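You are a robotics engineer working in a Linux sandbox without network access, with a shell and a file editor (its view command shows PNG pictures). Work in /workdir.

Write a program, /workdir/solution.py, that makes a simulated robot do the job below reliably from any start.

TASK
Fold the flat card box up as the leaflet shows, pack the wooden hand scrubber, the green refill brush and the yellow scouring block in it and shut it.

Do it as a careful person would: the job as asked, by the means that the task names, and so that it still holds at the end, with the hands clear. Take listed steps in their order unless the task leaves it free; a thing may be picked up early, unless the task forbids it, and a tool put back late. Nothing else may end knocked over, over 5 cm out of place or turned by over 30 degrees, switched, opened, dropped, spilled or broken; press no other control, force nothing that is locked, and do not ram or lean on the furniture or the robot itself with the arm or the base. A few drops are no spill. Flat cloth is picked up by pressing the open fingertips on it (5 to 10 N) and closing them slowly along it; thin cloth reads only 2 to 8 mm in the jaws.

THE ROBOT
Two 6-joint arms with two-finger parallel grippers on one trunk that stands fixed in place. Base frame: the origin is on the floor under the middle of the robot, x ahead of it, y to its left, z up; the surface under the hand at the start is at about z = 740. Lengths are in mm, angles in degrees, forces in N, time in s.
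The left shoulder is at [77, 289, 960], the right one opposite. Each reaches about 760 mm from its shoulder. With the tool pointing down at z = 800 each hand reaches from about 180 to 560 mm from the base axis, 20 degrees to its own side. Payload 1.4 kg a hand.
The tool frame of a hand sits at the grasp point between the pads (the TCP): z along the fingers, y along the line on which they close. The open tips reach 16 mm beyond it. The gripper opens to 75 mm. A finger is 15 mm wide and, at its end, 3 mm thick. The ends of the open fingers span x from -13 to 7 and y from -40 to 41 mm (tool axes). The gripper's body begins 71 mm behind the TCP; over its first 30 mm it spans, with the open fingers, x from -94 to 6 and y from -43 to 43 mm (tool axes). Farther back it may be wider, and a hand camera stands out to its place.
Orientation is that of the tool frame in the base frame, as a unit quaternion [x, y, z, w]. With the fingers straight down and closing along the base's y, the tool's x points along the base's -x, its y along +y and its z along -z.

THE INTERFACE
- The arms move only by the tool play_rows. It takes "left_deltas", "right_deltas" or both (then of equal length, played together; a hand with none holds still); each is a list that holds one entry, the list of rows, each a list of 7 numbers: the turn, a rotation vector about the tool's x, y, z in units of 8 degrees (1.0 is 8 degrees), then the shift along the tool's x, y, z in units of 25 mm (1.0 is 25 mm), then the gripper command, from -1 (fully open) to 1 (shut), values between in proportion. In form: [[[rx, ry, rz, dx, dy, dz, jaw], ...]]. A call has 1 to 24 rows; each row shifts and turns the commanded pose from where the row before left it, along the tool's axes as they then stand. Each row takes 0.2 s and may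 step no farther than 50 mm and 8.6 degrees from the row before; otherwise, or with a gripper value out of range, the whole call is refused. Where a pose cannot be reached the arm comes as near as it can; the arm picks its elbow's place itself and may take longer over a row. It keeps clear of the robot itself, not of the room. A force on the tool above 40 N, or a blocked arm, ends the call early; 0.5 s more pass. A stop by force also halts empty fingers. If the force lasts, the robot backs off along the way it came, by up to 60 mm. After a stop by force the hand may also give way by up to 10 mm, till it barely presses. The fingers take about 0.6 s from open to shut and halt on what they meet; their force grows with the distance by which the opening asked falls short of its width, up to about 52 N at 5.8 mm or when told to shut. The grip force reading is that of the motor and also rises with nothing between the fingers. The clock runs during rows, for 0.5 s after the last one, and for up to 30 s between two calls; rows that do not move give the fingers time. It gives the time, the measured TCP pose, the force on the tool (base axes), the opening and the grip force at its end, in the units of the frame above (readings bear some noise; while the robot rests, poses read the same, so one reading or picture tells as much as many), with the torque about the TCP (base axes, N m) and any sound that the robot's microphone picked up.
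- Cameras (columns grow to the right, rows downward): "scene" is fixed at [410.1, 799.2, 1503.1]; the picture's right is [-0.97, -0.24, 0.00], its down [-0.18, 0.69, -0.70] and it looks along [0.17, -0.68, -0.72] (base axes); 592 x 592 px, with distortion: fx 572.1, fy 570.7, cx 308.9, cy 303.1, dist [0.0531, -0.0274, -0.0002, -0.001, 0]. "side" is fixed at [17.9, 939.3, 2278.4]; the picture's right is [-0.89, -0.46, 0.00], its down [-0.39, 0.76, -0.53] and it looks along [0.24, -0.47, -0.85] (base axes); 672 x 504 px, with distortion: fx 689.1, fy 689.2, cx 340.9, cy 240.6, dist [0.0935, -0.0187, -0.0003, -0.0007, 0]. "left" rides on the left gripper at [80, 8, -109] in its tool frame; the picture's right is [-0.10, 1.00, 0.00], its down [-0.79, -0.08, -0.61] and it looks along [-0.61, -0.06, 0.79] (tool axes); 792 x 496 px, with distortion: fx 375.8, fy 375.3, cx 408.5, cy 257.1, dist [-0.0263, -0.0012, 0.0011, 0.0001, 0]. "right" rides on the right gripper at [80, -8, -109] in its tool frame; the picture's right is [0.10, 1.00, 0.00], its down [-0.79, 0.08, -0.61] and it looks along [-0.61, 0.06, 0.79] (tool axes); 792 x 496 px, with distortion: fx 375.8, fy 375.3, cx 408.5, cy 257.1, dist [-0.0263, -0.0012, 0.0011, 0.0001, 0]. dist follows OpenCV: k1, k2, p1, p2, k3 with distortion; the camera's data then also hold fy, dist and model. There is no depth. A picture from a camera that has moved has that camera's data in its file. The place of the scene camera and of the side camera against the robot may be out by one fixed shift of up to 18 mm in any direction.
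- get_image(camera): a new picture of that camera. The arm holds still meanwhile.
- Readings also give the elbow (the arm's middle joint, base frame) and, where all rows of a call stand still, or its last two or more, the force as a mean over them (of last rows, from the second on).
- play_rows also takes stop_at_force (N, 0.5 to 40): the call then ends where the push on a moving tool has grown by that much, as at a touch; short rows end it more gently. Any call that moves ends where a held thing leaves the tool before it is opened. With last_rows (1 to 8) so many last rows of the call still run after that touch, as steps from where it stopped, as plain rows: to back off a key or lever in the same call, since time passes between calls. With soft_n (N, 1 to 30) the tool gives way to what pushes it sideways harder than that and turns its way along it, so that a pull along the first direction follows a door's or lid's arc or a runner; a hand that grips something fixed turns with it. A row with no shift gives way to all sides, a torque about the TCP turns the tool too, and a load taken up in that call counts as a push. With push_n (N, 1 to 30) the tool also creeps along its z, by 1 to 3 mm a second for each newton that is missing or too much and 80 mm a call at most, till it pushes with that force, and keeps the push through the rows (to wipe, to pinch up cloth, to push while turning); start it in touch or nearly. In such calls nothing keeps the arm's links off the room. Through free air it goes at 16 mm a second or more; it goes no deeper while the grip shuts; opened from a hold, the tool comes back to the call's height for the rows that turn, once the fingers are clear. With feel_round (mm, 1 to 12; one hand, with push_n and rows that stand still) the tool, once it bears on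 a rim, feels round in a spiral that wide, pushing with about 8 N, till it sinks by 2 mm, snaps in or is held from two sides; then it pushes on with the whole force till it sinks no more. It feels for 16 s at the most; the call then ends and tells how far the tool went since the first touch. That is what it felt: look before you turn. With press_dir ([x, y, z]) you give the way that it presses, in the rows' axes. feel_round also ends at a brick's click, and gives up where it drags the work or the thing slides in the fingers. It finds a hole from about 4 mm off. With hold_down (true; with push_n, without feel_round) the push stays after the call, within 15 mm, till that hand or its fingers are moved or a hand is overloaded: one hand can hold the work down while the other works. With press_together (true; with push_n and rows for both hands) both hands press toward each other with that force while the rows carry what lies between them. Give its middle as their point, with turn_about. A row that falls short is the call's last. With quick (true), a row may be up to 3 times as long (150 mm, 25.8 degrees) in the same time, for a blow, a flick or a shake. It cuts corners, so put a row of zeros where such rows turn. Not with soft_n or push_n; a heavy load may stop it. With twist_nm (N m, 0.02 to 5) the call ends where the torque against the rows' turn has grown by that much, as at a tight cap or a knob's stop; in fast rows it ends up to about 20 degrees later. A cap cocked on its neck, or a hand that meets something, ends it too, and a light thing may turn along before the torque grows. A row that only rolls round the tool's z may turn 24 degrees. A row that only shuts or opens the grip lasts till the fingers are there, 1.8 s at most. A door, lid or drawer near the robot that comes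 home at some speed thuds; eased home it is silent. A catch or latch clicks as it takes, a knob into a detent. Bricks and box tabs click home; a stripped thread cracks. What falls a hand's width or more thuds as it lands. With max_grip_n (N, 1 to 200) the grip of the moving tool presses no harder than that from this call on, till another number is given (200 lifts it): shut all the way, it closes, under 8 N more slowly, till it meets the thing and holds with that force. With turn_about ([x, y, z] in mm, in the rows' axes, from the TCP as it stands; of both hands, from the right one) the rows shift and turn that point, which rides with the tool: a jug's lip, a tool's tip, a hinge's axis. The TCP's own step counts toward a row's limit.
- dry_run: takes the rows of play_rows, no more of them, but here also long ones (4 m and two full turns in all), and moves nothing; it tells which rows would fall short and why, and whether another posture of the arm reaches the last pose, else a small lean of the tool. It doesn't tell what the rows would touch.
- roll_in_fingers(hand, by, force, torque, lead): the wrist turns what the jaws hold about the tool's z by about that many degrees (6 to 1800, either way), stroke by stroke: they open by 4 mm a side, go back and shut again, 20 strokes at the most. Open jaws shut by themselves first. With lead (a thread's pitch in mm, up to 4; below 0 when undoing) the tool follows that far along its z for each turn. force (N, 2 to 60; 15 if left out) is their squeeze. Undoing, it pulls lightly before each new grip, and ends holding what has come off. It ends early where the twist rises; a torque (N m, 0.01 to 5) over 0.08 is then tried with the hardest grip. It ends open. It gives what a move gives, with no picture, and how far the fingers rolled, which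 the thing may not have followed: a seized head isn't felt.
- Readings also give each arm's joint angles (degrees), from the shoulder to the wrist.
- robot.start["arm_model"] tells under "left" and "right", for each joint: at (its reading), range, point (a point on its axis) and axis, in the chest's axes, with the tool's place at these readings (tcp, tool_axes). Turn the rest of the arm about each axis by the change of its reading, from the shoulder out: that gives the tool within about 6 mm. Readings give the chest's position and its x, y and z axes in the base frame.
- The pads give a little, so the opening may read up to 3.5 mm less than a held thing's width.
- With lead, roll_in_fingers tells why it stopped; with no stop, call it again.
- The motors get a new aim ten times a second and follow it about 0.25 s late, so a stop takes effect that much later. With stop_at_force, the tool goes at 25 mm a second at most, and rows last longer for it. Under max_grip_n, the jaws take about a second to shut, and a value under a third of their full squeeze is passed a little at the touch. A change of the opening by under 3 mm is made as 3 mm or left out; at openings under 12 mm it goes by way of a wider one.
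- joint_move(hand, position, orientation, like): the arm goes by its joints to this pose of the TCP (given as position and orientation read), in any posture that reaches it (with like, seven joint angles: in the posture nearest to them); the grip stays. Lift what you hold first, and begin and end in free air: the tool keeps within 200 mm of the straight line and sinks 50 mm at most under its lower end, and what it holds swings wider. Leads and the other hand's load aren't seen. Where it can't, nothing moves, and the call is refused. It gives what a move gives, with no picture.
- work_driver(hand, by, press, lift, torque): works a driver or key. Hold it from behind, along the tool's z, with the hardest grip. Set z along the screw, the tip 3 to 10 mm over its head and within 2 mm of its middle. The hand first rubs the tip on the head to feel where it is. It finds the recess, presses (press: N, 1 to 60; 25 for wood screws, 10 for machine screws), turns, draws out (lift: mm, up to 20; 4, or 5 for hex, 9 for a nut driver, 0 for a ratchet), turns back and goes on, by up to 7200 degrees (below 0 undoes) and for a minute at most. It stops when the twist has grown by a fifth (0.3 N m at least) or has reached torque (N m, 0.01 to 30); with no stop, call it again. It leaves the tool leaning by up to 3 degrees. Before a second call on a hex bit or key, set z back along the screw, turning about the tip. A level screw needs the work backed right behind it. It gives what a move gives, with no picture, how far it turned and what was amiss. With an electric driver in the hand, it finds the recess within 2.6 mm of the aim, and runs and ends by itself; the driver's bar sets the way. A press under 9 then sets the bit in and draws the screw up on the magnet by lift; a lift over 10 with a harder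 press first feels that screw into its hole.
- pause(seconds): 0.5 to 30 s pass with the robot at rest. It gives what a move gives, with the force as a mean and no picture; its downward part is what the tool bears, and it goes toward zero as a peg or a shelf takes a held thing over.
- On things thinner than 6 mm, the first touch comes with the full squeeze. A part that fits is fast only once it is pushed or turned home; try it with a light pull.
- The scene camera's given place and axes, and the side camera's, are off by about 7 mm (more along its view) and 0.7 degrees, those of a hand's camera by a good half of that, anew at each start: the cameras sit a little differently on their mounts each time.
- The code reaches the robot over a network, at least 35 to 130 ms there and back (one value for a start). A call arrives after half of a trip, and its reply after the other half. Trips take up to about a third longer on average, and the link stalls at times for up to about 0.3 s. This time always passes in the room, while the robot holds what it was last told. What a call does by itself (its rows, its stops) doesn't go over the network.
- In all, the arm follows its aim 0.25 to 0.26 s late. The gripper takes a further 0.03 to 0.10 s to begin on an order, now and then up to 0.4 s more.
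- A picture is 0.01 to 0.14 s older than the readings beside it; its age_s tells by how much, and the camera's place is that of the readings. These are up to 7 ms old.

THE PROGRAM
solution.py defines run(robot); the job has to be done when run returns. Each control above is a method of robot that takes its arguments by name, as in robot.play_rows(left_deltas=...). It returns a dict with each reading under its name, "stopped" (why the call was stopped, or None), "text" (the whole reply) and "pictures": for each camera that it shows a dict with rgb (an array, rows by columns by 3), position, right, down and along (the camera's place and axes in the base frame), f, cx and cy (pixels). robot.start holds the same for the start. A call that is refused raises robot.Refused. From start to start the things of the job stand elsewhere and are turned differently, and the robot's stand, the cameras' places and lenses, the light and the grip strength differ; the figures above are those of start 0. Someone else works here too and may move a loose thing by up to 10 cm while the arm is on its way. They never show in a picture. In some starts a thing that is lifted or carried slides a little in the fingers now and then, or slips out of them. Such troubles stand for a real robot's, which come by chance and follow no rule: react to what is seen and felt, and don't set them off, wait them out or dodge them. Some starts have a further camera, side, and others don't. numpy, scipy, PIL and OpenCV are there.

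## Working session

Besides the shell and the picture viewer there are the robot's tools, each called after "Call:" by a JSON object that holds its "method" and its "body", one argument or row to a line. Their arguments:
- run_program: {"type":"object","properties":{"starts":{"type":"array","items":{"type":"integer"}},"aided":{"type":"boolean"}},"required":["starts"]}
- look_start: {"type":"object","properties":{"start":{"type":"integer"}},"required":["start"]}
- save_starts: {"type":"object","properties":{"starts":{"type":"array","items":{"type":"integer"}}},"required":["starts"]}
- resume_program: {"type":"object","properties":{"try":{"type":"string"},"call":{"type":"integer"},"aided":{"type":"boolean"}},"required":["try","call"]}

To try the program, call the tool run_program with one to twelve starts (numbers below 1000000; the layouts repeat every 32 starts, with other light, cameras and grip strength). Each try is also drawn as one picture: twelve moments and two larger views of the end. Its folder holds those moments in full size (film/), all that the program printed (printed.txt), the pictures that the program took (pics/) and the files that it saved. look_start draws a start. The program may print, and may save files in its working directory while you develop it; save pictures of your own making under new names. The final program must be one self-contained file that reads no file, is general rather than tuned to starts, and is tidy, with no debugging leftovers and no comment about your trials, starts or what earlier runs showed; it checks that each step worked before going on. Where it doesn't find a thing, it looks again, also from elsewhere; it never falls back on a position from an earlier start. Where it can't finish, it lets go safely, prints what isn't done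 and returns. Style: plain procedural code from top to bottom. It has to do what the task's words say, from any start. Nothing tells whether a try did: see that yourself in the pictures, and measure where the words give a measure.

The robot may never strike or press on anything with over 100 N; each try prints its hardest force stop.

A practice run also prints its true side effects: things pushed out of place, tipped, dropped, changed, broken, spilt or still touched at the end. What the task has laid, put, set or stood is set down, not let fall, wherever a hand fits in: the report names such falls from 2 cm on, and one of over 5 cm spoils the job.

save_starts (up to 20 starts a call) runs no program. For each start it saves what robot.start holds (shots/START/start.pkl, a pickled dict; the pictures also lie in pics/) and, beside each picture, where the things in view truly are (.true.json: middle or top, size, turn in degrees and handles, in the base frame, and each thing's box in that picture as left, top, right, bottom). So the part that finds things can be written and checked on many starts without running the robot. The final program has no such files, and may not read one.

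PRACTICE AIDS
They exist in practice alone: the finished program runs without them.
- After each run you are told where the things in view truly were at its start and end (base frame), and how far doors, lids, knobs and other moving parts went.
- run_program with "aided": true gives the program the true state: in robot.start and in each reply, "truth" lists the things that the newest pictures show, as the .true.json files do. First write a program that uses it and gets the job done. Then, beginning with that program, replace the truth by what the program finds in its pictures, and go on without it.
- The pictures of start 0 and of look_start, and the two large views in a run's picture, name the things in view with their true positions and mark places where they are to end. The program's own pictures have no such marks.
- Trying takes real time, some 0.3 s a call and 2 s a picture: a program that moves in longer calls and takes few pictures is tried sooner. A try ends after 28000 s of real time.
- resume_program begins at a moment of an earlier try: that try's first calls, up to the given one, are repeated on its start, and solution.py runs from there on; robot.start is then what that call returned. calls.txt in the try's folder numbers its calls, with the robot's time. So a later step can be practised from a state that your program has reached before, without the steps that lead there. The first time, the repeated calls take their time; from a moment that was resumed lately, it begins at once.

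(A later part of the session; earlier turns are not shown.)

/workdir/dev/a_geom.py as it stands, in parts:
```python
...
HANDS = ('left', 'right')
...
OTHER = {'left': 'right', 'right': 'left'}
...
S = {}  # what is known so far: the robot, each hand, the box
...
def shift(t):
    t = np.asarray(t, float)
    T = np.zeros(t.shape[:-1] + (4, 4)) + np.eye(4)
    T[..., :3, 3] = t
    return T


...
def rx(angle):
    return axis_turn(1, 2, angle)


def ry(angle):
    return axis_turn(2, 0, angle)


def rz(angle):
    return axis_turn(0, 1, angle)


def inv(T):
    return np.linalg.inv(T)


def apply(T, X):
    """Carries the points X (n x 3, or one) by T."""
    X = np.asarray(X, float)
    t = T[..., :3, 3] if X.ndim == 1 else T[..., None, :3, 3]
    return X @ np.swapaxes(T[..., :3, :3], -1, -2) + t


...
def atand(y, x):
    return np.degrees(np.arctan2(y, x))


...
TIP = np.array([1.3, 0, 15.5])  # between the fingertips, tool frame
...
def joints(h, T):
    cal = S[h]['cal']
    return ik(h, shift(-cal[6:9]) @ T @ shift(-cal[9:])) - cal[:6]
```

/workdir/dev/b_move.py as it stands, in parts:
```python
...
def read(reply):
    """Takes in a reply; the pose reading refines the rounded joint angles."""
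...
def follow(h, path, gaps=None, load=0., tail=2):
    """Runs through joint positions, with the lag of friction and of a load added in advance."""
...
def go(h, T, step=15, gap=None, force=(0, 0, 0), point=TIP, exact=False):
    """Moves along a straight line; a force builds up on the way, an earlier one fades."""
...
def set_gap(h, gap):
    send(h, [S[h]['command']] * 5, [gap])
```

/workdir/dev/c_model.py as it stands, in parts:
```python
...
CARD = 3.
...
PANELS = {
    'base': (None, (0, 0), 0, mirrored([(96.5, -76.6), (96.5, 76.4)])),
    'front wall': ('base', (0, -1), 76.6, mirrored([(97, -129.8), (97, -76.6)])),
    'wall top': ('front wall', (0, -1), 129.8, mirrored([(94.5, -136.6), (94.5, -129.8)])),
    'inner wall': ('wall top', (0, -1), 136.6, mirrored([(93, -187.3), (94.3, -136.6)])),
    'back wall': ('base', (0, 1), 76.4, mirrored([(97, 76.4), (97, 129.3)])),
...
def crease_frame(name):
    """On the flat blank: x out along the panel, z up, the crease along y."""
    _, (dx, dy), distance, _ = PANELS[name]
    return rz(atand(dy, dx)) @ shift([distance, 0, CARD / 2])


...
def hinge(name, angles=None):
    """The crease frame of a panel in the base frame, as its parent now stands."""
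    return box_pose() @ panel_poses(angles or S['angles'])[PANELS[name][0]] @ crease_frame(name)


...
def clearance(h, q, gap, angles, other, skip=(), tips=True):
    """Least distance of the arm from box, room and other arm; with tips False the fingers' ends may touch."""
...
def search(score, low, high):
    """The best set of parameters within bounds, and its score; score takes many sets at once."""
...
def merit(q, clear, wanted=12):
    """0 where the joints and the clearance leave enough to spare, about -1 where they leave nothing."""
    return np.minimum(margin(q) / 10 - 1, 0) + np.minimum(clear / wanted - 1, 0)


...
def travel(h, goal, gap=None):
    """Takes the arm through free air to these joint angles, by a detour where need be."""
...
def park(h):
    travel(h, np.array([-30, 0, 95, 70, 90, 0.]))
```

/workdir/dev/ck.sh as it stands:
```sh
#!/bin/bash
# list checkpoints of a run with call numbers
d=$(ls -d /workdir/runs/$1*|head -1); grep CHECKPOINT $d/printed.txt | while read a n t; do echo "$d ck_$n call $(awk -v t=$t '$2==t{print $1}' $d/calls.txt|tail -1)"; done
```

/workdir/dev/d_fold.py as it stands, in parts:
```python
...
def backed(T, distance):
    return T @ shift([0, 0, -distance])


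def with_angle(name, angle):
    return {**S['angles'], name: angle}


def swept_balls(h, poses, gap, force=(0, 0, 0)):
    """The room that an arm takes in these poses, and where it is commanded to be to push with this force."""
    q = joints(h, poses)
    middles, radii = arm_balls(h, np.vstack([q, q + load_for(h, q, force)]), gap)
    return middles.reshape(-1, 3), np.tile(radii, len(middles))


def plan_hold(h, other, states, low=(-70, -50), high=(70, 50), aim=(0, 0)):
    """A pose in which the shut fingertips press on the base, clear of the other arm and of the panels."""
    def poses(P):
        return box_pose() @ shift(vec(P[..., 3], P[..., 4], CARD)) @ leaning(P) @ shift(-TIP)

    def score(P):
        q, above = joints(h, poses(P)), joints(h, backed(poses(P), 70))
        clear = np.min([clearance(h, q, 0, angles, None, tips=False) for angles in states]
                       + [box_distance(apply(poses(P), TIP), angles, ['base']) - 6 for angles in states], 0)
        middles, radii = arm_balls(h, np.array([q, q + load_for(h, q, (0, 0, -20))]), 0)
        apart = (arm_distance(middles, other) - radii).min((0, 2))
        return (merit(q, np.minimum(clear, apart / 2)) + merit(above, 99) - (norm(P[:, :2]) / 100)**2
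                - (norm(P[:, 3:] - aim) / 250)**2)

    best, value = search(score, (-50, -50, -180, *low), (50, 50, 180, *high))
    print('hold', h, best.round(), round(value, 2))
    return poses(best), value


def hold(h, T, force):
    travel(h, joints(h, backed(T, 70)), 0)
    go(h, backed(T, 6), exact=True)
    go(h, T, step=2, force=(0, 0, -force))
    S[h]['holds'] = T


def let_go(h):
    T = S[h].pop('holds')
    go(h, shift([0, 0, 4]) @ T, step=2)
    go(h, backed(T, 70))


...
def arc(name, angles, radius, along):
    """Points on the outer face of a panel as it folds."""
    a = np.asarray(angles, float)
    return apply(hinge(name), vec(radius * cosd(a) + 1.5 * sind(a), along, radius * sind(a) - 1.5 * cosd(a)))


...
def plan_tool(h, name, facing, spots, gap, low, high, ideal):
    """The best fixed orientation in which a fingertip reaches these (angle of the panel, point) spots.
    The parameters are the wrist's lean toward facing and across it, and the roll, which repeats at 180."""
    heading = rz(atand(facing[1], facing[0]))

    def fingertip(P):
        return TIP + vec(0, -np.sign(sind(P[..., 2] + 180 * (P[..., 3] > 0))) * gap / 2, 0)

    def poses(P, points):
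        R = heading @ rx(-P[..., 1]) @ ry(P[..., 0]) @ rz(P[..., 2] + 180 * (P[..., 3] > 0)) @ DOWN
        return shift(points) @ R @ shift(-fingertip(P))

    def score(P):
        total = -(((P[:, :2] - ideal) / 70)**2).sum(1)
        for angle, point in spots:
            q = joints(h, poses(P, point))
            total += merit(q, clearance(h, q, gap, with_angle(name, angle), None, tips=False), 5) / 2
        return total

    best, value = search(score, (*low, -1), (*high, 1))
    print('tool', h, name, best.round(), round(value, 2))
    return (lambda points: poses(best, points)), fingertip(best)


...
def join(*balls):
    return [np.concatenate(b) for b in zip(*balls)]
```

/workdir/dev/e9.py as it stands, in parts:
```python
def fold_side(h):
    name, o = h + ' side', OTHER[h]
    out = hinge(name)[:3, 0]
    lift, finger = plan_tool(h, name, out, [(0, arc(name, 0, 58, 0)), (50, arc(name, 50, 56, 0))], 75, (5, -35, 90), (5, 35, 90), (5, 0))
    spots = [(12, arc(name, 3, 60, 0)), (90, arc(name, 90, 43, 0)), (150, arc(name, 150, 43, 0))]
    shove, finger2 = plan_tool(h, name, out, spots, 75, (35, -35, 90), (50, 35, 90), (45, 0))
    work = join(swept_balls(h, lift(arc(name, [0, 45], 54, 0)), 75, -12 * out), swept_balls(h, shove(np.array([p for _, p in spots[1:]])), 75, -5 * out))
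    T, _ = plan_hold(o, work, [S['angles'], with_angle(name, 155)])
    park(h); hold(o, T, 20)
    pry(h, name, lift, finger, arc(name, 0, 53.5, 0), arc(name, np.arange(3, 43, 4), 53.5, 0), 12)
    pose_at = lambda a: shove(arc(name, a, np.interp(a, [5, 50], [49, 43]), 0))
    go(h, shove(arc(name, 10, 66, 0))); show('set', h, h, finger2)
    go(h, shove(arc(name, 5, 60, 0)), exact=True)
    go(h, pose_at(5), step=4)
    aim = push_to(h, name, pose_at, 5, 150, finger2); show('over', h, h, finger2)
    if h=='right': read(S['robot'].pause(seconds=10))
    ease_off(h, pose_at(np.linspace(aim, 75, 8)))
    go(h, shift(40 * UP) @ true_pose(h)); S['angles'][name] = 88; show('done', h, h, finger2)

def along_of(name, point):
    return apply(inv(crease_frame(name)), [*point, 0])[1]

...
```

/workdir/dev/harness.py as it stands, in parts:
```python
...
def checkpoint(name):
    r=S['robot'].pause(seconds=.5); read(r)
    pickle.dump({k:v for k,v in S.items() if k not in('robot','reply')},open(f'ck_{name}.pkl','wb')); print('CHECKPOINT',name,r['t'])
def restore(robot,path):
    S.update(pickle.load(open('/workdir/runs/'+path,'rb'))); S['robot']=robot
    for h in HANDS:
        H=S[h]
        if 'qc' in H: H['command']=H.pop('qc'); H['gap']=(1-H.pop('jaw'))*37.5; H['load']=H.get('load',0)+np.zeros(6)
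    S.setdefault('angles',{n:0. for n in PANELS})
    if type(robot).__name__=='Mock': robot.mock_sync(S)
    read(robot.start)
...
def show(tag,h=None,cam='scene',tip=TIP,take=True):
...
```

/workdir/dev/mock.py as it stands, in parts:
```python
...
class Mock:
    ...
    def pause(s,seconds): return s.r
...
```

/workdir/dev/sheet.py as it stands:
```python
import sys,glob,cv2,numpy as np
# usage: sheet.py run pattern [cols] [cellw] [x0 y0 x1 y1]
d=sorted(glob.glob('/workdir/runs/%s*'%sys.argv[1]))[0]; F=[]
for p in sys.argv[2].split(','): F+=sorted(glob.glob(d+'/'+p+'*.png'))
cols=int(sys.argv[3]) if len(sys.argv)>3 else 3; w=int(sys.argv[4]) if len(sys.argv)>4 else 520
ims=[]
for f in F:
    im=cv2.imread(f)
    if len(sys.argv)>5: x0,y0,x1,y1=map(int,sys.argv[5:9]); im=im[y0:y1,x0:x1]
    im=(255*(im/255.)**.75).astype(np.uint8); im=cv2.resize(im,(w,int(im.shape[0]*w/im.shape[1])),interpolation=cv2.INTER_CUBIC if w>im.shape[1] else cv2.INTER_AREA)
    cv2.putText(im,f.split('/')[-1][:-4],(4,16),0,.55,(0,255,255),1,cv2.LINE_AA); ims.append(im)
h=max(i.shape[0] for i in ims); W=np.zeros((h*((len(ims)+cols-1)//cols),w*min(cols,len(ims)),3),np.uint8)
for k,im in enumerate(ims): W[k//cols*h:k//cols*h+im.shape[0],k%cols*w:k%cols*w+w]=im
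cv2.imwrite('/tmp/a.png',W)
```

Call:
{"method": "resume_program", "body": {
  "try": "009_start12",
  "call": 28,
  "aided": true
}}

```text
start 12: the program ran to its end; ended at 459 s after 260 calls; force stops 0; side effects: none; picture: runs/018_start12/film.png
truly, at the start (base frame, mm): flat card box middle [370.0, 119.0, 741.0], turned -96.0 degrees; wooden hand scrubber middle [410.0, -338.0, 754.0], turned 14.0 degrees; flat card box inside top [372.0, 119.0, 743.0], turned -96.0 degrees; green refill brush middle [397.0, -254.0, 754.0], turned -170.0 degrees; yellow scouring block middle [379.0, -171.0, 754.0], turned 7.0 degrees; flat card box right front ear middle [255.0, 7.0, 741.0], turned to -0.0 degrees (shut 90.0, open 0.0); flat card box front wall middle [267.0, 130.0, 741.0], turned to -0.0 degrees (shut 90.0, open 0.0); flat card box right side middle [357.0, -3.0, 741.0], turned to 0.0 degrees (shut 90.0, open 0.0); flat card box wall top middle [237.0, 133.0, 741.0], turned to -0.0 degrees (shut 90.0, open 0.0); flat card box inner wall middle [208.0, 136.0, 741.0], turned to -0.0 degrees (shut 90.0, open 0.0); flat card box right back ear middle [459.0, -14.0, 741.0], turned to 0.0 degrees (shut 90.0, open 0.0); grey order tray middle [395.0, -254.0, 746.0], turned 10.0 degrees; flat card box left front ear middle [281.0, 252.0, 741.0], turned to -0.0 degrees (shut 90.0, open 0.0); flat card box back wall middle [473.0, 108.0, 741.0], turned to -0.0 degrees (shut 90.0, open 0.0); flat card box left side middle [383.0, 242.0, 741.0], turned to 0.0 degrees (shut 90.0, open 0.0); flat card box left back ear middle [485.0, 231.0, 741.0], turned to 0.0 degrees (shut 90.0, open 0.0)
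truly, at the end (base frame, mm): flat card box middle [368.0, 120.0, 742.0], turned -96.0 degrees; wooden hand scrubber middle [410.0, -338.0, 754.0], turned 14.0 degrees; flat card box inside top [370.0, 120.0, 743.0], turned -96.0 degrees; green refill brush middle [397.0, -254.0, 754.0], turned -170.0 degrees; yellow scouring block middle [379.0, -171.0, 754.0], turned 7.0 degrees; flat card box left front ear middle [284.0, 243.0, 768.0], turned to -34.4 degrees (shut 90.0, open 0.0); grey order tray middle [395.0, -254.0, 746.0], turned 10.0 degrees; flat card box left side middle [379.0, 216.0, 768.0], turned to 91.0 degrees (shut 90.0, open 0.0); flat card box left back ear middle [478.0, 221.0, 768.0], turned to -34.4 degrees (shut 90.0, open 0.0); tea towel middle [591.0, 582.0, 760.0], its own corners [[704.0, 507.0, 769.0], [704.0, 656.0, 745.0], [490.0, 656.0, 745.0], [482.0, 511.0, 764.0]], 25% lying open; white towel tub middle [593.0, 580.0, 765.0], turned -90.0 degrees; flat card box front wall middle [266.0, 132.0, 742.0], turned to 0.4 degrees (shut 90.0, open 0.0); flat card box wall top middle [236.0, 135.0, 742.0], turned to 0.5 degrees (shut 90.0, open 0.0); flat card box inner wall middle [207.0, 139.0, 743.0], turned to 1.2 degrees (shut 90.0, open 0.0)
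truly, parts that move: flat card box right front ear turns from 90 (shut) to 0 (open) degrees: -0 at the start, -22 to 11.3 on the way, 0.3 at the end; flat card box front wall turns from 90 (shut) to 0 (open) degrees: -0 at the start, -6.5 to 2 on the way, 0.4 at the end; flat card box right side turns from 90 (shut) to 0 (open) degrees: 0 at the start, 0 to 144.1 on the way, 85.9 at the end; flat card box wall top turns from 90 (shut) to 0 (open) degrees: -0 at the start, -0 to 3.4 on the way, 0.5 at the end; flat card box inner wall turns from 90 (shut) to 0 (open) degrees: -0 at the start, -0 to 1.5 on the way, 1.2 at the end; flat card box right back ear turns from 90 (shut) to 0 (open) degrees: 0 at the start, -22 to 17.6 on the way, 5.5 at the end; flat card box left front ear turns from 90 (shut) to 0 (open) degrees: -0 at the start, -71.4 to 14.4 on the way, -34.4 at the end; flat card box back wall turns from 90 (shut) to 0 (open) degrees: -0 at the start, -7.8 to 1.7 on the way, 0 at the end
.  0. 90. -0.] -0.0
hold left [-13. -23. -36. -28. -16.] -0.09
pried box [372, 121, 741] -96.0 t0 LS=87 RS=46 LF=-13 LB=-13 tip [135.5   1.9  36.4] F [11.5 -2.1  2.6]
set box [372, 121, 741] -96.0 t0 LS=87 RS=45 LF=-13 LB=-13 tip [163.3  -1.2   6.7] F [-0.   0.2  2.1]
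 [25 24 4N] [45 44 3N] [65 60 3N] [85 82 2N] [105 103 4N] [125 125 3N] [135 135 3N] [145 143 3N] [149 148 5N] [149 149 5N]
over box [372, 121, 741] -96.0 t0 LS=87 RS=143 LF=-13 RF=-18 LB=-13 RB=-18 tip [59.6 -1.  26.5] F [4.8 1.  8. ]
done box [373, 121, 741] -96.0 t0 LS=87 RS=86 LF=-13 RF=-9 LB=-13 RB=-9 MOVED tip [111.7   1.6  78. ] F [ 0.1  0.  -2.3]
sides box [372, 120, 742] -96.0 t0 LS=87 LF=-13 LB=-13
CHECKPOINT sides 249.3
tool left left front ear [-0.  0. 17.  0.] -0.0
tool left left back ear [-0. -0. 70. -1.] -0.0
hold right [24. 12. 95. 11. 12.] -0.08
 [-28 -13 4N] [-8 2 4N] [12 21 1N] [32 46 3N] [52 54 4N] [72 71 7N] [92 104 8N] [102 132 3N] [112 138 1N] [122 148 1N]
over box [371, 120, 741] -95.0 t0 LS=87 RS=86 LF=-1 RF=-9 LB=-13 RB=-9 IW=1 tip [-67.5 -54.4  38.9] F [ 0.1 -4.1  0.2]
done box [371, 120, 741] -95.0 t0 LS=87 RS=86 LF=-1 RF=-9 LB=-13 RB=-9 IW=1 tip [-72.6 -98.1  91.2] F [ 0.1 -1.3 -2.1]
 [-28 -14 6N] [-8 3 3N] [12 21 3N] [32 34 6N] [52 39 6N] [72 57 8N] [92 77 10N] [112 109 10N] [122 124 9N] [129 126 8N] [126 152 5N]
over box [371, 118, 741] -95.0 t0 LS=138 RS=86 LF=-10 RF=-9 LB=-10 RB=-9 MOVED tip [-64.1  42.3  36.8] F [-3.6 -0.2 -1.5]
done box [371, 118, 741] -95.0 t0 LS=91 RS=86 LF=-34 RF=-9 LB=-34 RB=-9 IW=1 tip [-58.2  41.1  68.5] F [-0.1  0.3 -2.3]
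tool right right front ear [ -0.  -0. -16.   0.] -0.0
tool right right back ear [ -0.  -0. -60.  -0.] -0.0
hold left [-10.  -4. 105. -34.  20.] -0.04
 [-24 -9 6N] [-4 7 7N] [16 29 7N] [36 48 7N] [56 62 4N] [76 95 2N] [96 126 3N] [106 135 8N] [116 141 5N] [123 148 7N]
over box [370, 119, 741] -96.0 t0 LS=91 RS=86 LF=-34 LB=-34 RB=-9 IW=1 tip [ 69.4 -55.4  39. ] F [-2.8  1.6  0. ]
done box [370, 119, 741] -96.0 t0 LS=91 RS=86 LF=-34 LB=-34 RB=-9 IW=1 tip [ 72.1 -94.2  83.4] F [ 0.1  1.3 -2.5]
 [-24 -8 11N] [-4 8 14N] [16 25 16N] [36 36 14N] [56 39 26N] [76 43 33N] [96 51 17N] [116 89 16N] [126 102 19N] [135 109 20N] [132 284 12N]
over box [368, 120, 742] -96.0 t0 LS=91 RS=97 LF=-34 LB=-34 RB=17 MOVED tip [94.7 76.3 37.1] F [2.6 9.2 2.2]
done box [368, 120, 741] -96.0 t0 LS=91 RS=86 LF=-34 LB=-34 RB=6 tip [95.2 83.3 74.5] F [ 0.6  0.7 -2.2]
ears box [368, 120, 742] -96.0 t0 LS=91 LF=-34 LB=-34 IW=1
CHECKPOINT ears 458.6
```

```bash
cd /workdir/dev; head -12 ../runs/018_start12/printed.txt | cut -c1-200; ./ck.sh 018
```

```text
tool left left side [ 5. -0. 90.  0.] -0.0
tool left left side [45.  0. 90.  1.] -0.0
hold right [11. -0. 46. 39. -5.] -0.04
pried box [370, 119, 741] -96.0 t0 LS=61 tip [-125.7    0.9   46. ] F [-8.8 -2.3  4.2]
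set box [370, 119, 741] -96.0 t0 LS=30 tip [-164.8   -1.8   10.4] F [ 2.7 -4.2  0.4]
 [25 27 2N] [45 44 4N] [65 59 3N] [85 79 4N] [105 105 4N] [125 127 4N] [135 135 4N] [145 141 6N] [149 144 8N] [149 147 9N] [149 148 10N] [149 149 10N]
over box [370, 119, 741] -96.0 t0 LS=148 LF=-31 LB=-31 tip [-58.6  -3.2  27.2] F [-4.9 -2.4 10.1]
done box [370, 119, 741] -96.0 t0 LS=87 LF=-13 LB=-13 tip [-111.1   -3.1   82.1] F [ 1.3 -1.7 -1.8]
tool right right side [ 5.  0. 90. -0.] -0.0
tool right right side [45.  0. 90. -0.] -0.0
hold left [-13. -23. -36. -28. -16.] -0.09
pried box [372, 121, 741] -96.0 t0 LS=87 RS=46 LF=-13 LB=-13 tip [135.5   1.9  36.4] F [11.5 -2.1  2.6]
/workdir/runs/018_start12 ck_sides call 143
/workdir/runs/018_start12 ck_ears call 288
```

```bash
cd /workdir/dev
cat >> d_fold.py <<'E'


def rest_after(angle):
    """Where a crease springs back to."""
    return max(0, (angle - 18) * 2 / 3)


def plan_pinch(h, name, spot, approach, goal):
    """How the hand best takes a panel by its faces near spot (flat blank) to turn it toward the goal.
    The parameters: the way the fingers point in the panel's plane, their roll, and how far it turns."""
    start, centre = S['angles'][name], apply(inv(crease_frame(name)), [*spot, CARD / 2])
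    way = crease_frame(name)[:2, :2].T @ approach
    C = hinge(name)

    def poses(P, angle):
        return (C @ ry(-angle) @ shift(centre) @ rz(atand(way[0], -way[1]) + P[..., 0]) @ rx(90)
                @ rz(180 * (P[..., 1] > 0)) @ shift(-TIP))

    def score(P):
        q = joints(h, poses(P, start + (P[:, 2] - start) * np.linspace(0, 1, 7)[:, None]))
        total = merit(q, 99).min(0) - 3 * (np.abs(np.diff(q, axis=0)).max((0, 2)) > 60)
        total += merit(q, clearance(h, q, CARD, S['angles'], None, skip=[name], tips=False), 4).min(0)
        entry = joints(h, backed(poses(P, start), 45))
        total += merit(entry, clearance(h, entry, 36, S['angles'], None), 4)
        return total - (P[:, 0] / 90)**2 - np.abs(goal - P[:, 2]) / 150 - .15 * (np.abs(goal - P[:, 2]) > 1)

    best, value = search(score, (-40, -1, start), (40, 1, goal + 20))
    print('pinch', h, name, best.round(), round(value, 2))
    return value, h, (lambda angle: poses(best, np.asarray(angle, float))), min(best[2], goal)


def pinch_fold(h, name, pose_at, goal):
    start, rest = S['angles'][name], rest_after(goal)
    travel(h, joints(h, backed(pose_at(start), 45)), 36)
    go(h, pose_at(start), exact=True)
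    set_gap(h, 0)
    print('gap', S['reply'][h + '_finger_gap'])
    follow(h, joints(h, pose_at(np.linspace(start, goal, int(abs(goal - start) / 7) + 2))))
    show('over %d' % goal, h, h, take=False)
    follow(h, joints(h, pose_at(np.linspace(goal, rest, int(abs(goal - rest) / 7) + 2))))
    set_gap(h, 30)
    go(h, backed(pose_at(rest), 45))
    S['angles'][name] = rest
    show('done', h, h)
E
python3 - <<'E'
s=open('e9.py').read()
s=s[:s.index('def along_of')].replace("(150, arc(name, 150","(138, arc(name, 138").replace("5, 150, finger2","5, 138, finger2").replace("\n    if h=='right': read(S['robot'].pause(seconds=10))","").replace("aim, 75, 8","aim, 65, 8").replace("with_angle(name, 155)","with_angle(name, 145)")
s+='''
def fold_ear(name):
    s = np.sign(PANELS[name][3][0][0]); t = PANELS[name][1][1]
    for _ in range(3):
        if S['angles'][name] > 84: break
        _, h, pose_at, goal = max((plan_pinch(h, name, (126 * s, 106 * t), (-s, 0), 153) for h in HANDS), key=lambda p: p[0])
        poses = pose_at(np.linspace(S['angles'][name], goal, 5))
        T, _ = plan_hold(OTHER[h], join(swept_balls(h, poses, 30), swept_balls(h, backed(poses, 45), 30)), [S['angles'], with_angle(name, goal)], (-60, -40), (60, 40))
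        hold(OTHER[h], T, 12)
        pinch_fold(h, name, pose_at, goal)
        park(h); let_go(OTHER[h]); park(OTHER[h])

def run(robot):
    restore(robot, '009_start12/ck_cal.pkl')
    for h in HANDS:
        fold_side(h); park(h); let_go(OTHER[h]); park(OTHER[h])
    show('sides'); checkpoint('sides')
    for h in HANDS:
        for e in (' front ear', ' back ear'): fold_ear(h + e)
    show('ears'); checkpoint('ears')
'''
open('e9.py','w').write(s.replace("S['angles'][name] = 88","S['angles'][name] = 80"))
E
./mk.sh a_geom.py b_move.py c_model.py d_fold.py harness.py e9.py && time python3 mock.py 12 | grep -v "box \[" | grep -v "^ \[" | cut -c1-200
```

```text
tool left left side [ 5. -0. 90.  0.] -0.0
tool left left side [45.  0. 90.  1.] -0.0
hold right [14.  3. 74. 39. -1.] -0.04
tool right right side [ 5.  0. 90. -0.] -0.0
tool right right side [45.  0. 90. -0.] -0.0
hold left [-10. -13. 120. -34. -45.] -0.08
CHECKPOINT sides 0.0
pinch left left front ear [-13.   0. 116.] -0.42
pinch right left front ear [40. -0.  9.] -23.58
hold right [ 2. -1. 68.  4. -0.] -0.0
gap 0.0
pinch left left front ear [  0.  -1. 153.] -0.0
pinch right left front ear [ 38.   1. 118.] -0.57
hold right [ 15.   6. 109.  23.  15.] -0.04
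gap 0.0
pinch left left back ear [  0.   0. 117.] -0.39
pinch right left back ear [40. -1.  0.] -27.41
hold right [   5.  -14. -112.   14.  -33.] -0.04
gap 0.0
pinch left left back ear [ 11.  -1. 153.] -0.01
pinch right left back ear [-40.   0. 102.] -15.18
hold right [  6. -15. -97.  -6. -17.] -0.03
gap 0.0
pinch left right front ear [  3.  -1. 153.] -0.0
pinch right right front ear [ -3.   1. 153.] -0.0
hold right [30. 19. 22. 60. 39.] -1.9
gap 0.0
pinch left right back ear [-16.  -1.  65.] -0.77
pinch right right back ear [ -5.  -0. 153.] -0.0
hold left [ -4. -16. 144. -20.   3.] -0.03
gap 0.0
CHECKPOINT ears 0.0
calls 177 rows 1764
real	0m18.291s
user	0m12.740s
sys	0m5.675s
```

```bash
cd /workdir/dev; python3 - <<'E'
s=open('e9.py').read()
a=s.index("        _, h, pose_at, goal = max"); b=s.index("        hold(OTHER[h], T, 12)")
s=s[:a]+'''        plans = []
        for h in HANDS:
            value, h, pose_at, goal = plan_pinch(h, name, (126 * s, 106 * t), (-s, 0), 153)
            if value < -2: continue
            poses = pose_at(np.linspace(S['angles'][name], goal, 5))
            T, v = plan_hold(OTHER[h], join(swept_balls(h, poses, 30), swept_balls(h, backed(poses, 45), 30)), [S['angles'], with_angle(name, goal)], (-60, -40), (60, 40))
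            plans.append((value + v, h, pose_at, goal, T))
        _, h, pose_at, goal, T = max(plans, key=lambda p: p[0]); print('==', name, h, round(goal), round(_, 2))
'''+s[b:]
open('e9.py','w').write(s)
s=open('d_fold.py').read()
s=s.replace("    print('pinch', h, name, best.round(), round(value, 2))\n","").replace("    print('hold', h, best.round(), round(value, 2))\n","    if value < -.5: print('hold', h, best.round(), round(value, 2))\n").replace("    print('tool', h","    if value < -.3: print('tool', h")
open('d_fold.py','w').write(s)
E
./mk.sh a_geom.py b_move.py c_model.py d_fold.py harness.py e9.py && python3 mock.py 12 | tail -1
```

```text
calls 176 rows 1734
```

Call:
{"method": "resume_program", "body": {
  "try": "009_start12",
  "call": 28,
  "aided": true
}}

```text
start 12: the program crashed; ended at 576 s after 259 calls; force stops 0; side effects: order box is still touched; picture: runs/019_start12/film.png
truly, at the start (base frame, mm): flat card box middle [370.0, 119.0, 741.0], turned -96.0 degrees; wooden hand scrubber middle [410.0, -338.0, 754.0], turned 14.0 degrees; flat card box inside top [372.0, 119.0, 743.0], turned -96.0 degrees; green refill brush middle [397.0, -254.0, 754.0], turned -170.0 degrees; yellow scouring block middle [379.0, -171.0, 754.0], turned 7.0 degrees; flat card box right front ear middle [255.0, 7.0, 741.0], turned to -0.0 degrees (shut 90.0, open 0.0); flat card box front wall middle [267.0, 130.0, 741.0], turned to -0.0 degrees (shut 90.0, open 0.0); flat card box right side middle [357.0, -3.0, 741.0], turned to 0.0 degrees (shut 90.0, open 0.0); flat card box wall top middle [237.0, 133.0, 741.0], turned to -0.0 degrees (shut 90.0, open 0.0); flat card box inner wall middle [208.0, 136.0, 741.0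], turned to -0.0 degrees (shut 90.0, open 0.0); flat card box right back ear middle [459.0, -14.0, 741.0], turned to 0.0 degrees (shut 90.0, open 0.0); grey order tray middle [395.0, -254.0, 746.0], turned 10.0 degrees; flat card box left front ear middle [281.0, 252.0, 741.0], turned to -0.0 degrees (shut 90.0, open 0.0); flat card box back wall middle [473.0, 108.0, 741.0], turned to -0.0 degrees (shut 90.0, open 0.0); flat card box left side middle [383.0, 242.0, 741.0], turned to 0.0 degrees (shut 90.0, open 0.0); flat card box left back ear middle [485.0, 231.0, 741.0], turned to 0.0 degrees (shut 90.0, open 0.0)
truly, at the end (base frame, mm): flat card box middle [373.0, 127.0, 741.0], turned -94.0 degrees; wooden hand scrubber middle [410.0, -338.0, 754.0], turned 14.0 degrees; flat card box inside top [375.0, 127.0, 743.0], turned -94.0 degrees; green refill brush middle [397.0, -254.0, 754.0], turned -170.0 degrees; yellow scouring block middle [379.0, -171.0, 754.0], turned 7.0 degrees; flat card box left front ear middle [303.0, 215.0, 779.0], turned to 85.2 degrees (shut 90.0, open 0.0); flat card box left side middle [380.0, 236.0, 765.0], turned to 62.1 degrees (shut 90.0, open 0.0); flat card box right front ear middle [264.0, 30.0, 767.0], turned to -0.3 degrees (shut 90.0, open 0.0); flat card box front wall middle [270.0, 133.0, 742.0], turned to 0.5 degrees (shut 90.0, open 0.0); flat card box right side middle [367.0, 24.0, 767.0], turned to 75.9 degrees (shut 90.0, open 0.0); flat card box wall top middle [240.0, 135.0, 742.0], turned to -0.0 degrees (shut 90.0, open 0.0); flat card box left back ear middle [459.0, 206.0, 778.0], turned to 73.9 degrees (shut 90.0, open 0.0); flat card box inner wall middle [211.0, 137.0, 742.0], turned to -0.0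 degrees (shut 90.0, open 0.0); flat card box back wall middle [476.0, 120.0, 741.0], turned to 0.0 degrees (shut 90.0, open 0.0); flat card box right back ear middle [469.0, 18.0, 767.0], turned to -0.3 degrees (shut 90.0, open 0.0); flat card box lid middle [574.0, 114.0, 741.0], turned to -0.0 degrees (shut 90.0, open 0.0)
truly, parts that move: flat card box right front ear turns from 90 (shut) to 0 (open) degrees: -0 at the start, -0.3 to -0 on the way, -0.3 at the end; flat card box front wall turns from 90 (shut) to 0 (open) degrees: -0 at the start, -0 to 0.5 on the way, 0.5 at the end; flat card box right side turns from 90 (shut) to 0 (open) degrees: 0 at the start, 0 to 134.3 on the way, 75.9 at the end; flat card box wall top turns from 90 (shut) to 0 (open) degrees: -0 at the start, -0 to -0 on the way, -0 at the end; flat card box inner wall turns from 90 (shut) to 0 (open) degrees: -0 at the start, -0 to -0 on the way, -0 at the end; flat card box right back ear turns from 90 (shut) to 0 (open) degrees: 0 at the start, -0.3 to 0 on the way, -0.3 at the end; flat card box left front ear turns from 90 (shut) to 0 (open) degrees: -0 at the start, -2.6 to 153.4 on the way, 85.2 at the end; flat card box back wall turns from 90 (shut) to 0 (open) degrees: -0 at the start, -0.7 to -0 on the way, 0 at the end
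-1 tip [-89.6 -75.   87.9] F [-0.4 -0.9 -1.5]
== left front ear left 153 -0.01
gap 2.0
over 153 box [378, 123, 741] -91.0 t0 LS=65 RS=76 LF=153 LB=-1 tip [-96.6 -46.2  35.6] F [ 0.3 -4.9  2.6]
done box [378, 123, 741] -91.0 t0 LS=65 RS=76 LF=85 LB=-1 tip [-100.6  -74.7   82.5] F [ 1.  -0.2 -2.7]
== left back ear left 114 -0.44
gap 2.0
over 114 box [378, 123, 741] -91.0 t0 LS=65 RS=76 LF=85 LB=114 tip [-83.8  60.1  39.2] F [-0.2  4.4 -1.2]
done box [378, 123, 741] -91.0 t0 LS=64 RS=76 LF=85 LB=59 tip [-103.1   85.3   78.9] F [-0.   0.1 -1.6]
== left back ear left 120 -0.43
gap 2.0
over 120 box [379, 124, 741] -91.0 t0 LS=65 RS=76 LF=85 LB=121 tip [-86.5  58.   38.1] F [ 0.6  4.1 -1.8]
done box [378, 124, 741] -90.0 t0 LS=64 RS=76 LF=85 LB=65 tip [-93.3  84.8  82. ] F [ 0.8 -0.1 -2.1]
== left back ear left 153 -0.02
gap 2.0
over 153 box [374, 126, 742] -94.0 t0 LS=62 RS=76 LF=85 LB=133 tip [-87.1  48.8  39.8] F [3.5 1.5 1.6]
done box [373, 127, 741] -94.0 t0 LS=62 RS=76 LF=85 LB=74 MOVED tip [-103.1   72.2   80.2] F [ 0.3  0.3 -2.3]
hold right [ -3. -50. 180.   6. -40.] -1.71
== right front ear right 153 -0.2
STOP None ["right hand out of reach, approached as far as the arm can: row 15 (row 15: the arm would meet the robot's body; short by 15.0 mm and 5.0 degrees)"]
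Traceback (most recent call last):
  File "solution.py", line 737, in run
    for e in (' front ear', ' back ear'): fold_ear(h + e)
                                          ~~~~~~~~^^^^^^^
  File "solution.py", line 728, in fold_ear
    pinch_fold(h, name, pose_at, goal)
    ~~~~~~~~~~^^^^^^^^^^^^^^^^^^^^^^^^
  File "solution.py", line 651, in pinch_fold
    travel(h, joints(h, backed(pose_at(start), 45)), 36)
    ~~~~~~^^^^^^^^^^^^^^^^^^^^^^^^^^^^^^^^^^^^^^^^^^^^^^
  File "solution.py", line 469, in travel
    follow(h, vec(*[np.interp(at, along, joint) for joint in route.T]), None if gap is None else [gap])
    ~~~~~~^^^^^^^^^^^^^^^^^^^^^^^^^^^^^^^^^^^^^^^^^^^^^^^^^^^^^^^^^^^^^^^^^^^^^^^^^^^^^^^^^^^^^^^^^^^^^
  File "solution.py", line 244, in follow
    send(h, commands + commands[-1:] * tail, gaps)
    ~~~~^^^^^^^^^^^^^^^^^^^^^^^^^^^^^^^^^^^^^^^^^^
  File "solution.py", line 226, in send
    raise Setback(f'the {h} arm was held up')
<run_path>.Setback: the right arm was held up
```

```bash
cd /workdir/dev; head -14 ../runs/019_start12/printed.txt | cut -c1-150; ./ck.sh 019
```

```text
pried box [370, 119, 741] -96.0 t0 LS=60 tip [-126.3    0.6   45.5] F [-8.4 -0.9  3.9]
set box [370, 119, 741] -96.0 t0 LS=28 tip [-164.2   -1.5   10.1] F [ 2.7 -2.8  0.5]
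 [25 28 1N] [45 43 2N] [65 56 3N] [85 79 5N] [105 106 4N] [125 127 4N] [135 135 3N] [138 137 4N]
over box [370, 118, 741] -96.0 t0 LS=136 LF=-2 LB=-2 tip [-63.7  -5.5  34.2] F [-3.3 -0.4  5.1]
done box [370, 119, 741] -96.0 t0 LS=78 LF=-1 LB=-1 tip [-117.7   -3.9   80.7] F [ 1.1 -1.  -3.3]
pried box [371, 120, 741] -95.0 t0 LS=78 RS=85 LF=-1 LB=-1 tip [116.6   2.4  49.5] F [ 7.2 -0.2  3.9]
set box [371, 120, 741] -95.0 t0 LS=78 RS=36 LF=-1 LB=-1 tip [163.4  -0.7   7.8] F [-0.2  0.4  1.9]
 [25 26 2N] [45 43 3N] [65 62 3N] [85 83 4N] [105 104 3N] [125 126 3N] [135 136 3N] [138 139 3N]
over box [371, 120, 741] -95.0 t0 LS=78 RS=134 LF=-1 LB=-1 tip [65.5 -0.8 31.1] F [ 6.8 -4.7  2.9]
done box [371, 120, 741] -95.0 t0 LS=78 RS=76 LF=-1 LB=-1 tip [116.2   1.5  76.4] F [-0.8 -1.2 -1.3]
sides box [371, 120, 742] -95.0 t0 LS=78 LF=-1 LB=-1
CHECKPOINT sides 213.5
== left front ear left 117 -0.4
gap 2.0
/workdir/runs/019_start12 ck_sides call 127
```

```bash
cd /workdir/dev; sed -n 15,16p ../runs/019_start12/printed.txt | cut -c1-150; python3 sheet.py 019 s08,s09,s10,s11,s12,s17 3 500
```

```text
over 117 box [376, 123, 741] -88.0 t0 LS=67 RS=76 LF=105 LB=-1 tip [-76.6 -69.2  36.7] F [-5.3  0.5  3. ]
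done box [380, 124, 741] -91.0 t0 LS=65 RS=76 LF=54 LB=-1 MOVED tip [-93.3 -83.2  79.8] F [ 0.7 -0.7 -2.2]
```

View /tmp/a.png

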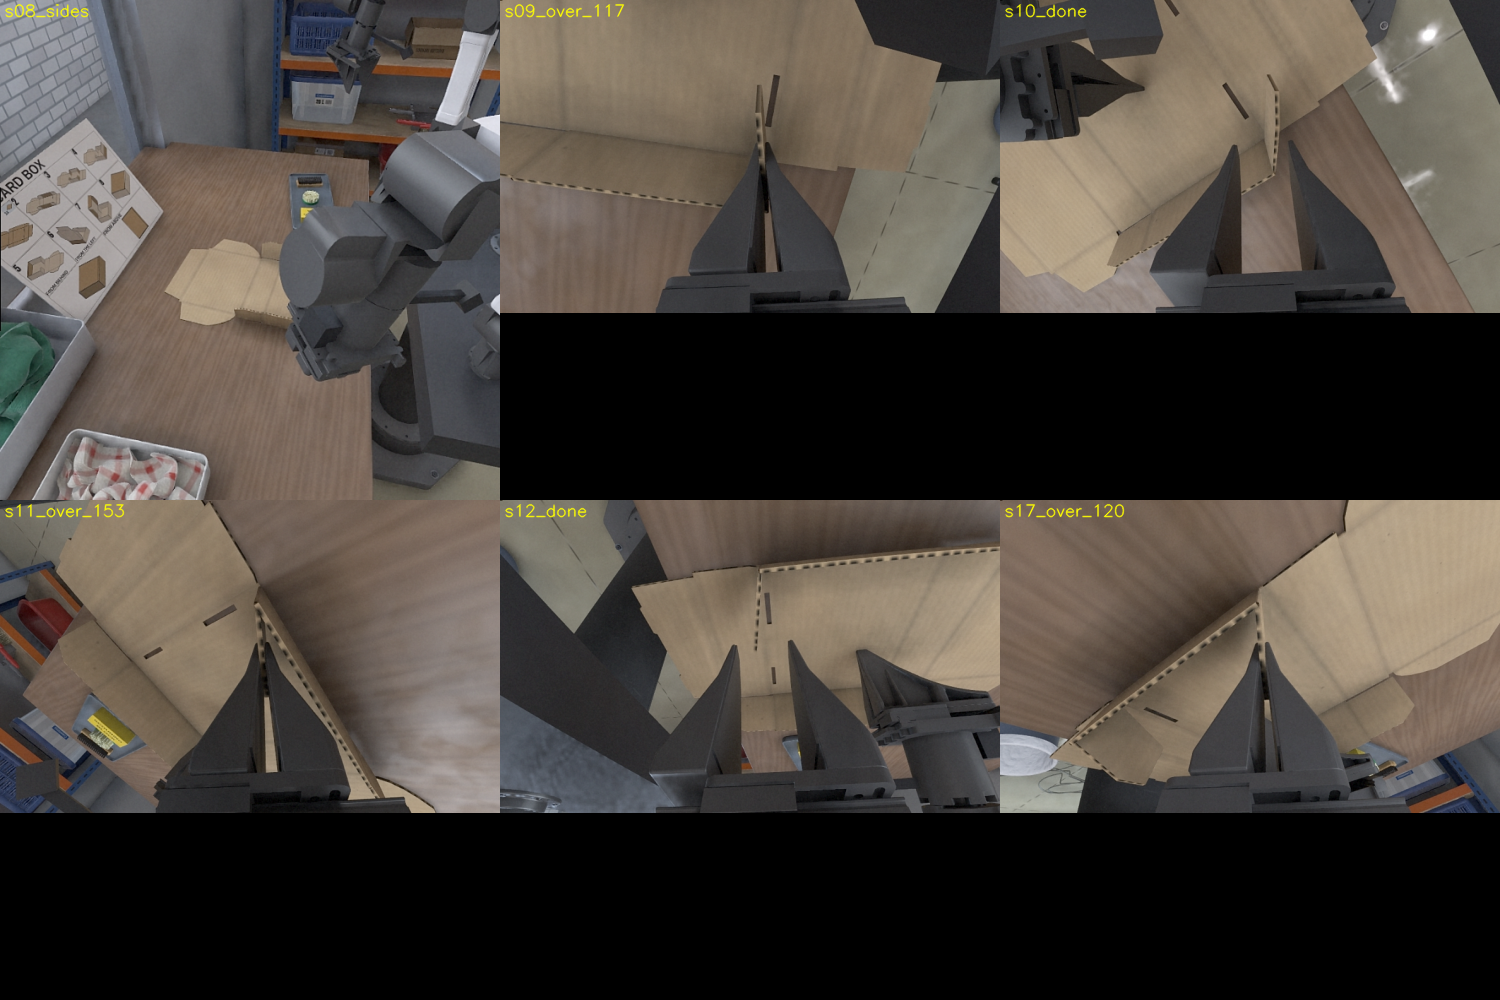

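```bash
cd /workdir; ls dev; ls runs | tail -5
```

```text
a_geom.py
an4.py
an5.py
arm.py
b_move.py
blank0.py
body0.py
c_model.py
cal.py
ck.sh
d_fold.py
e10.py
e2.py
e3.py
e4.py
e5.py
e6.py
e7.py
e8.py
e9.py
fing0.py
harness.py
kin0.py
mk.sh
mock.py
mockfix.py
plot.py
sheet.py
top.py
vis.py
vlib.py
015_start12
016_start12
017_start12
018_start12
019_start12
```

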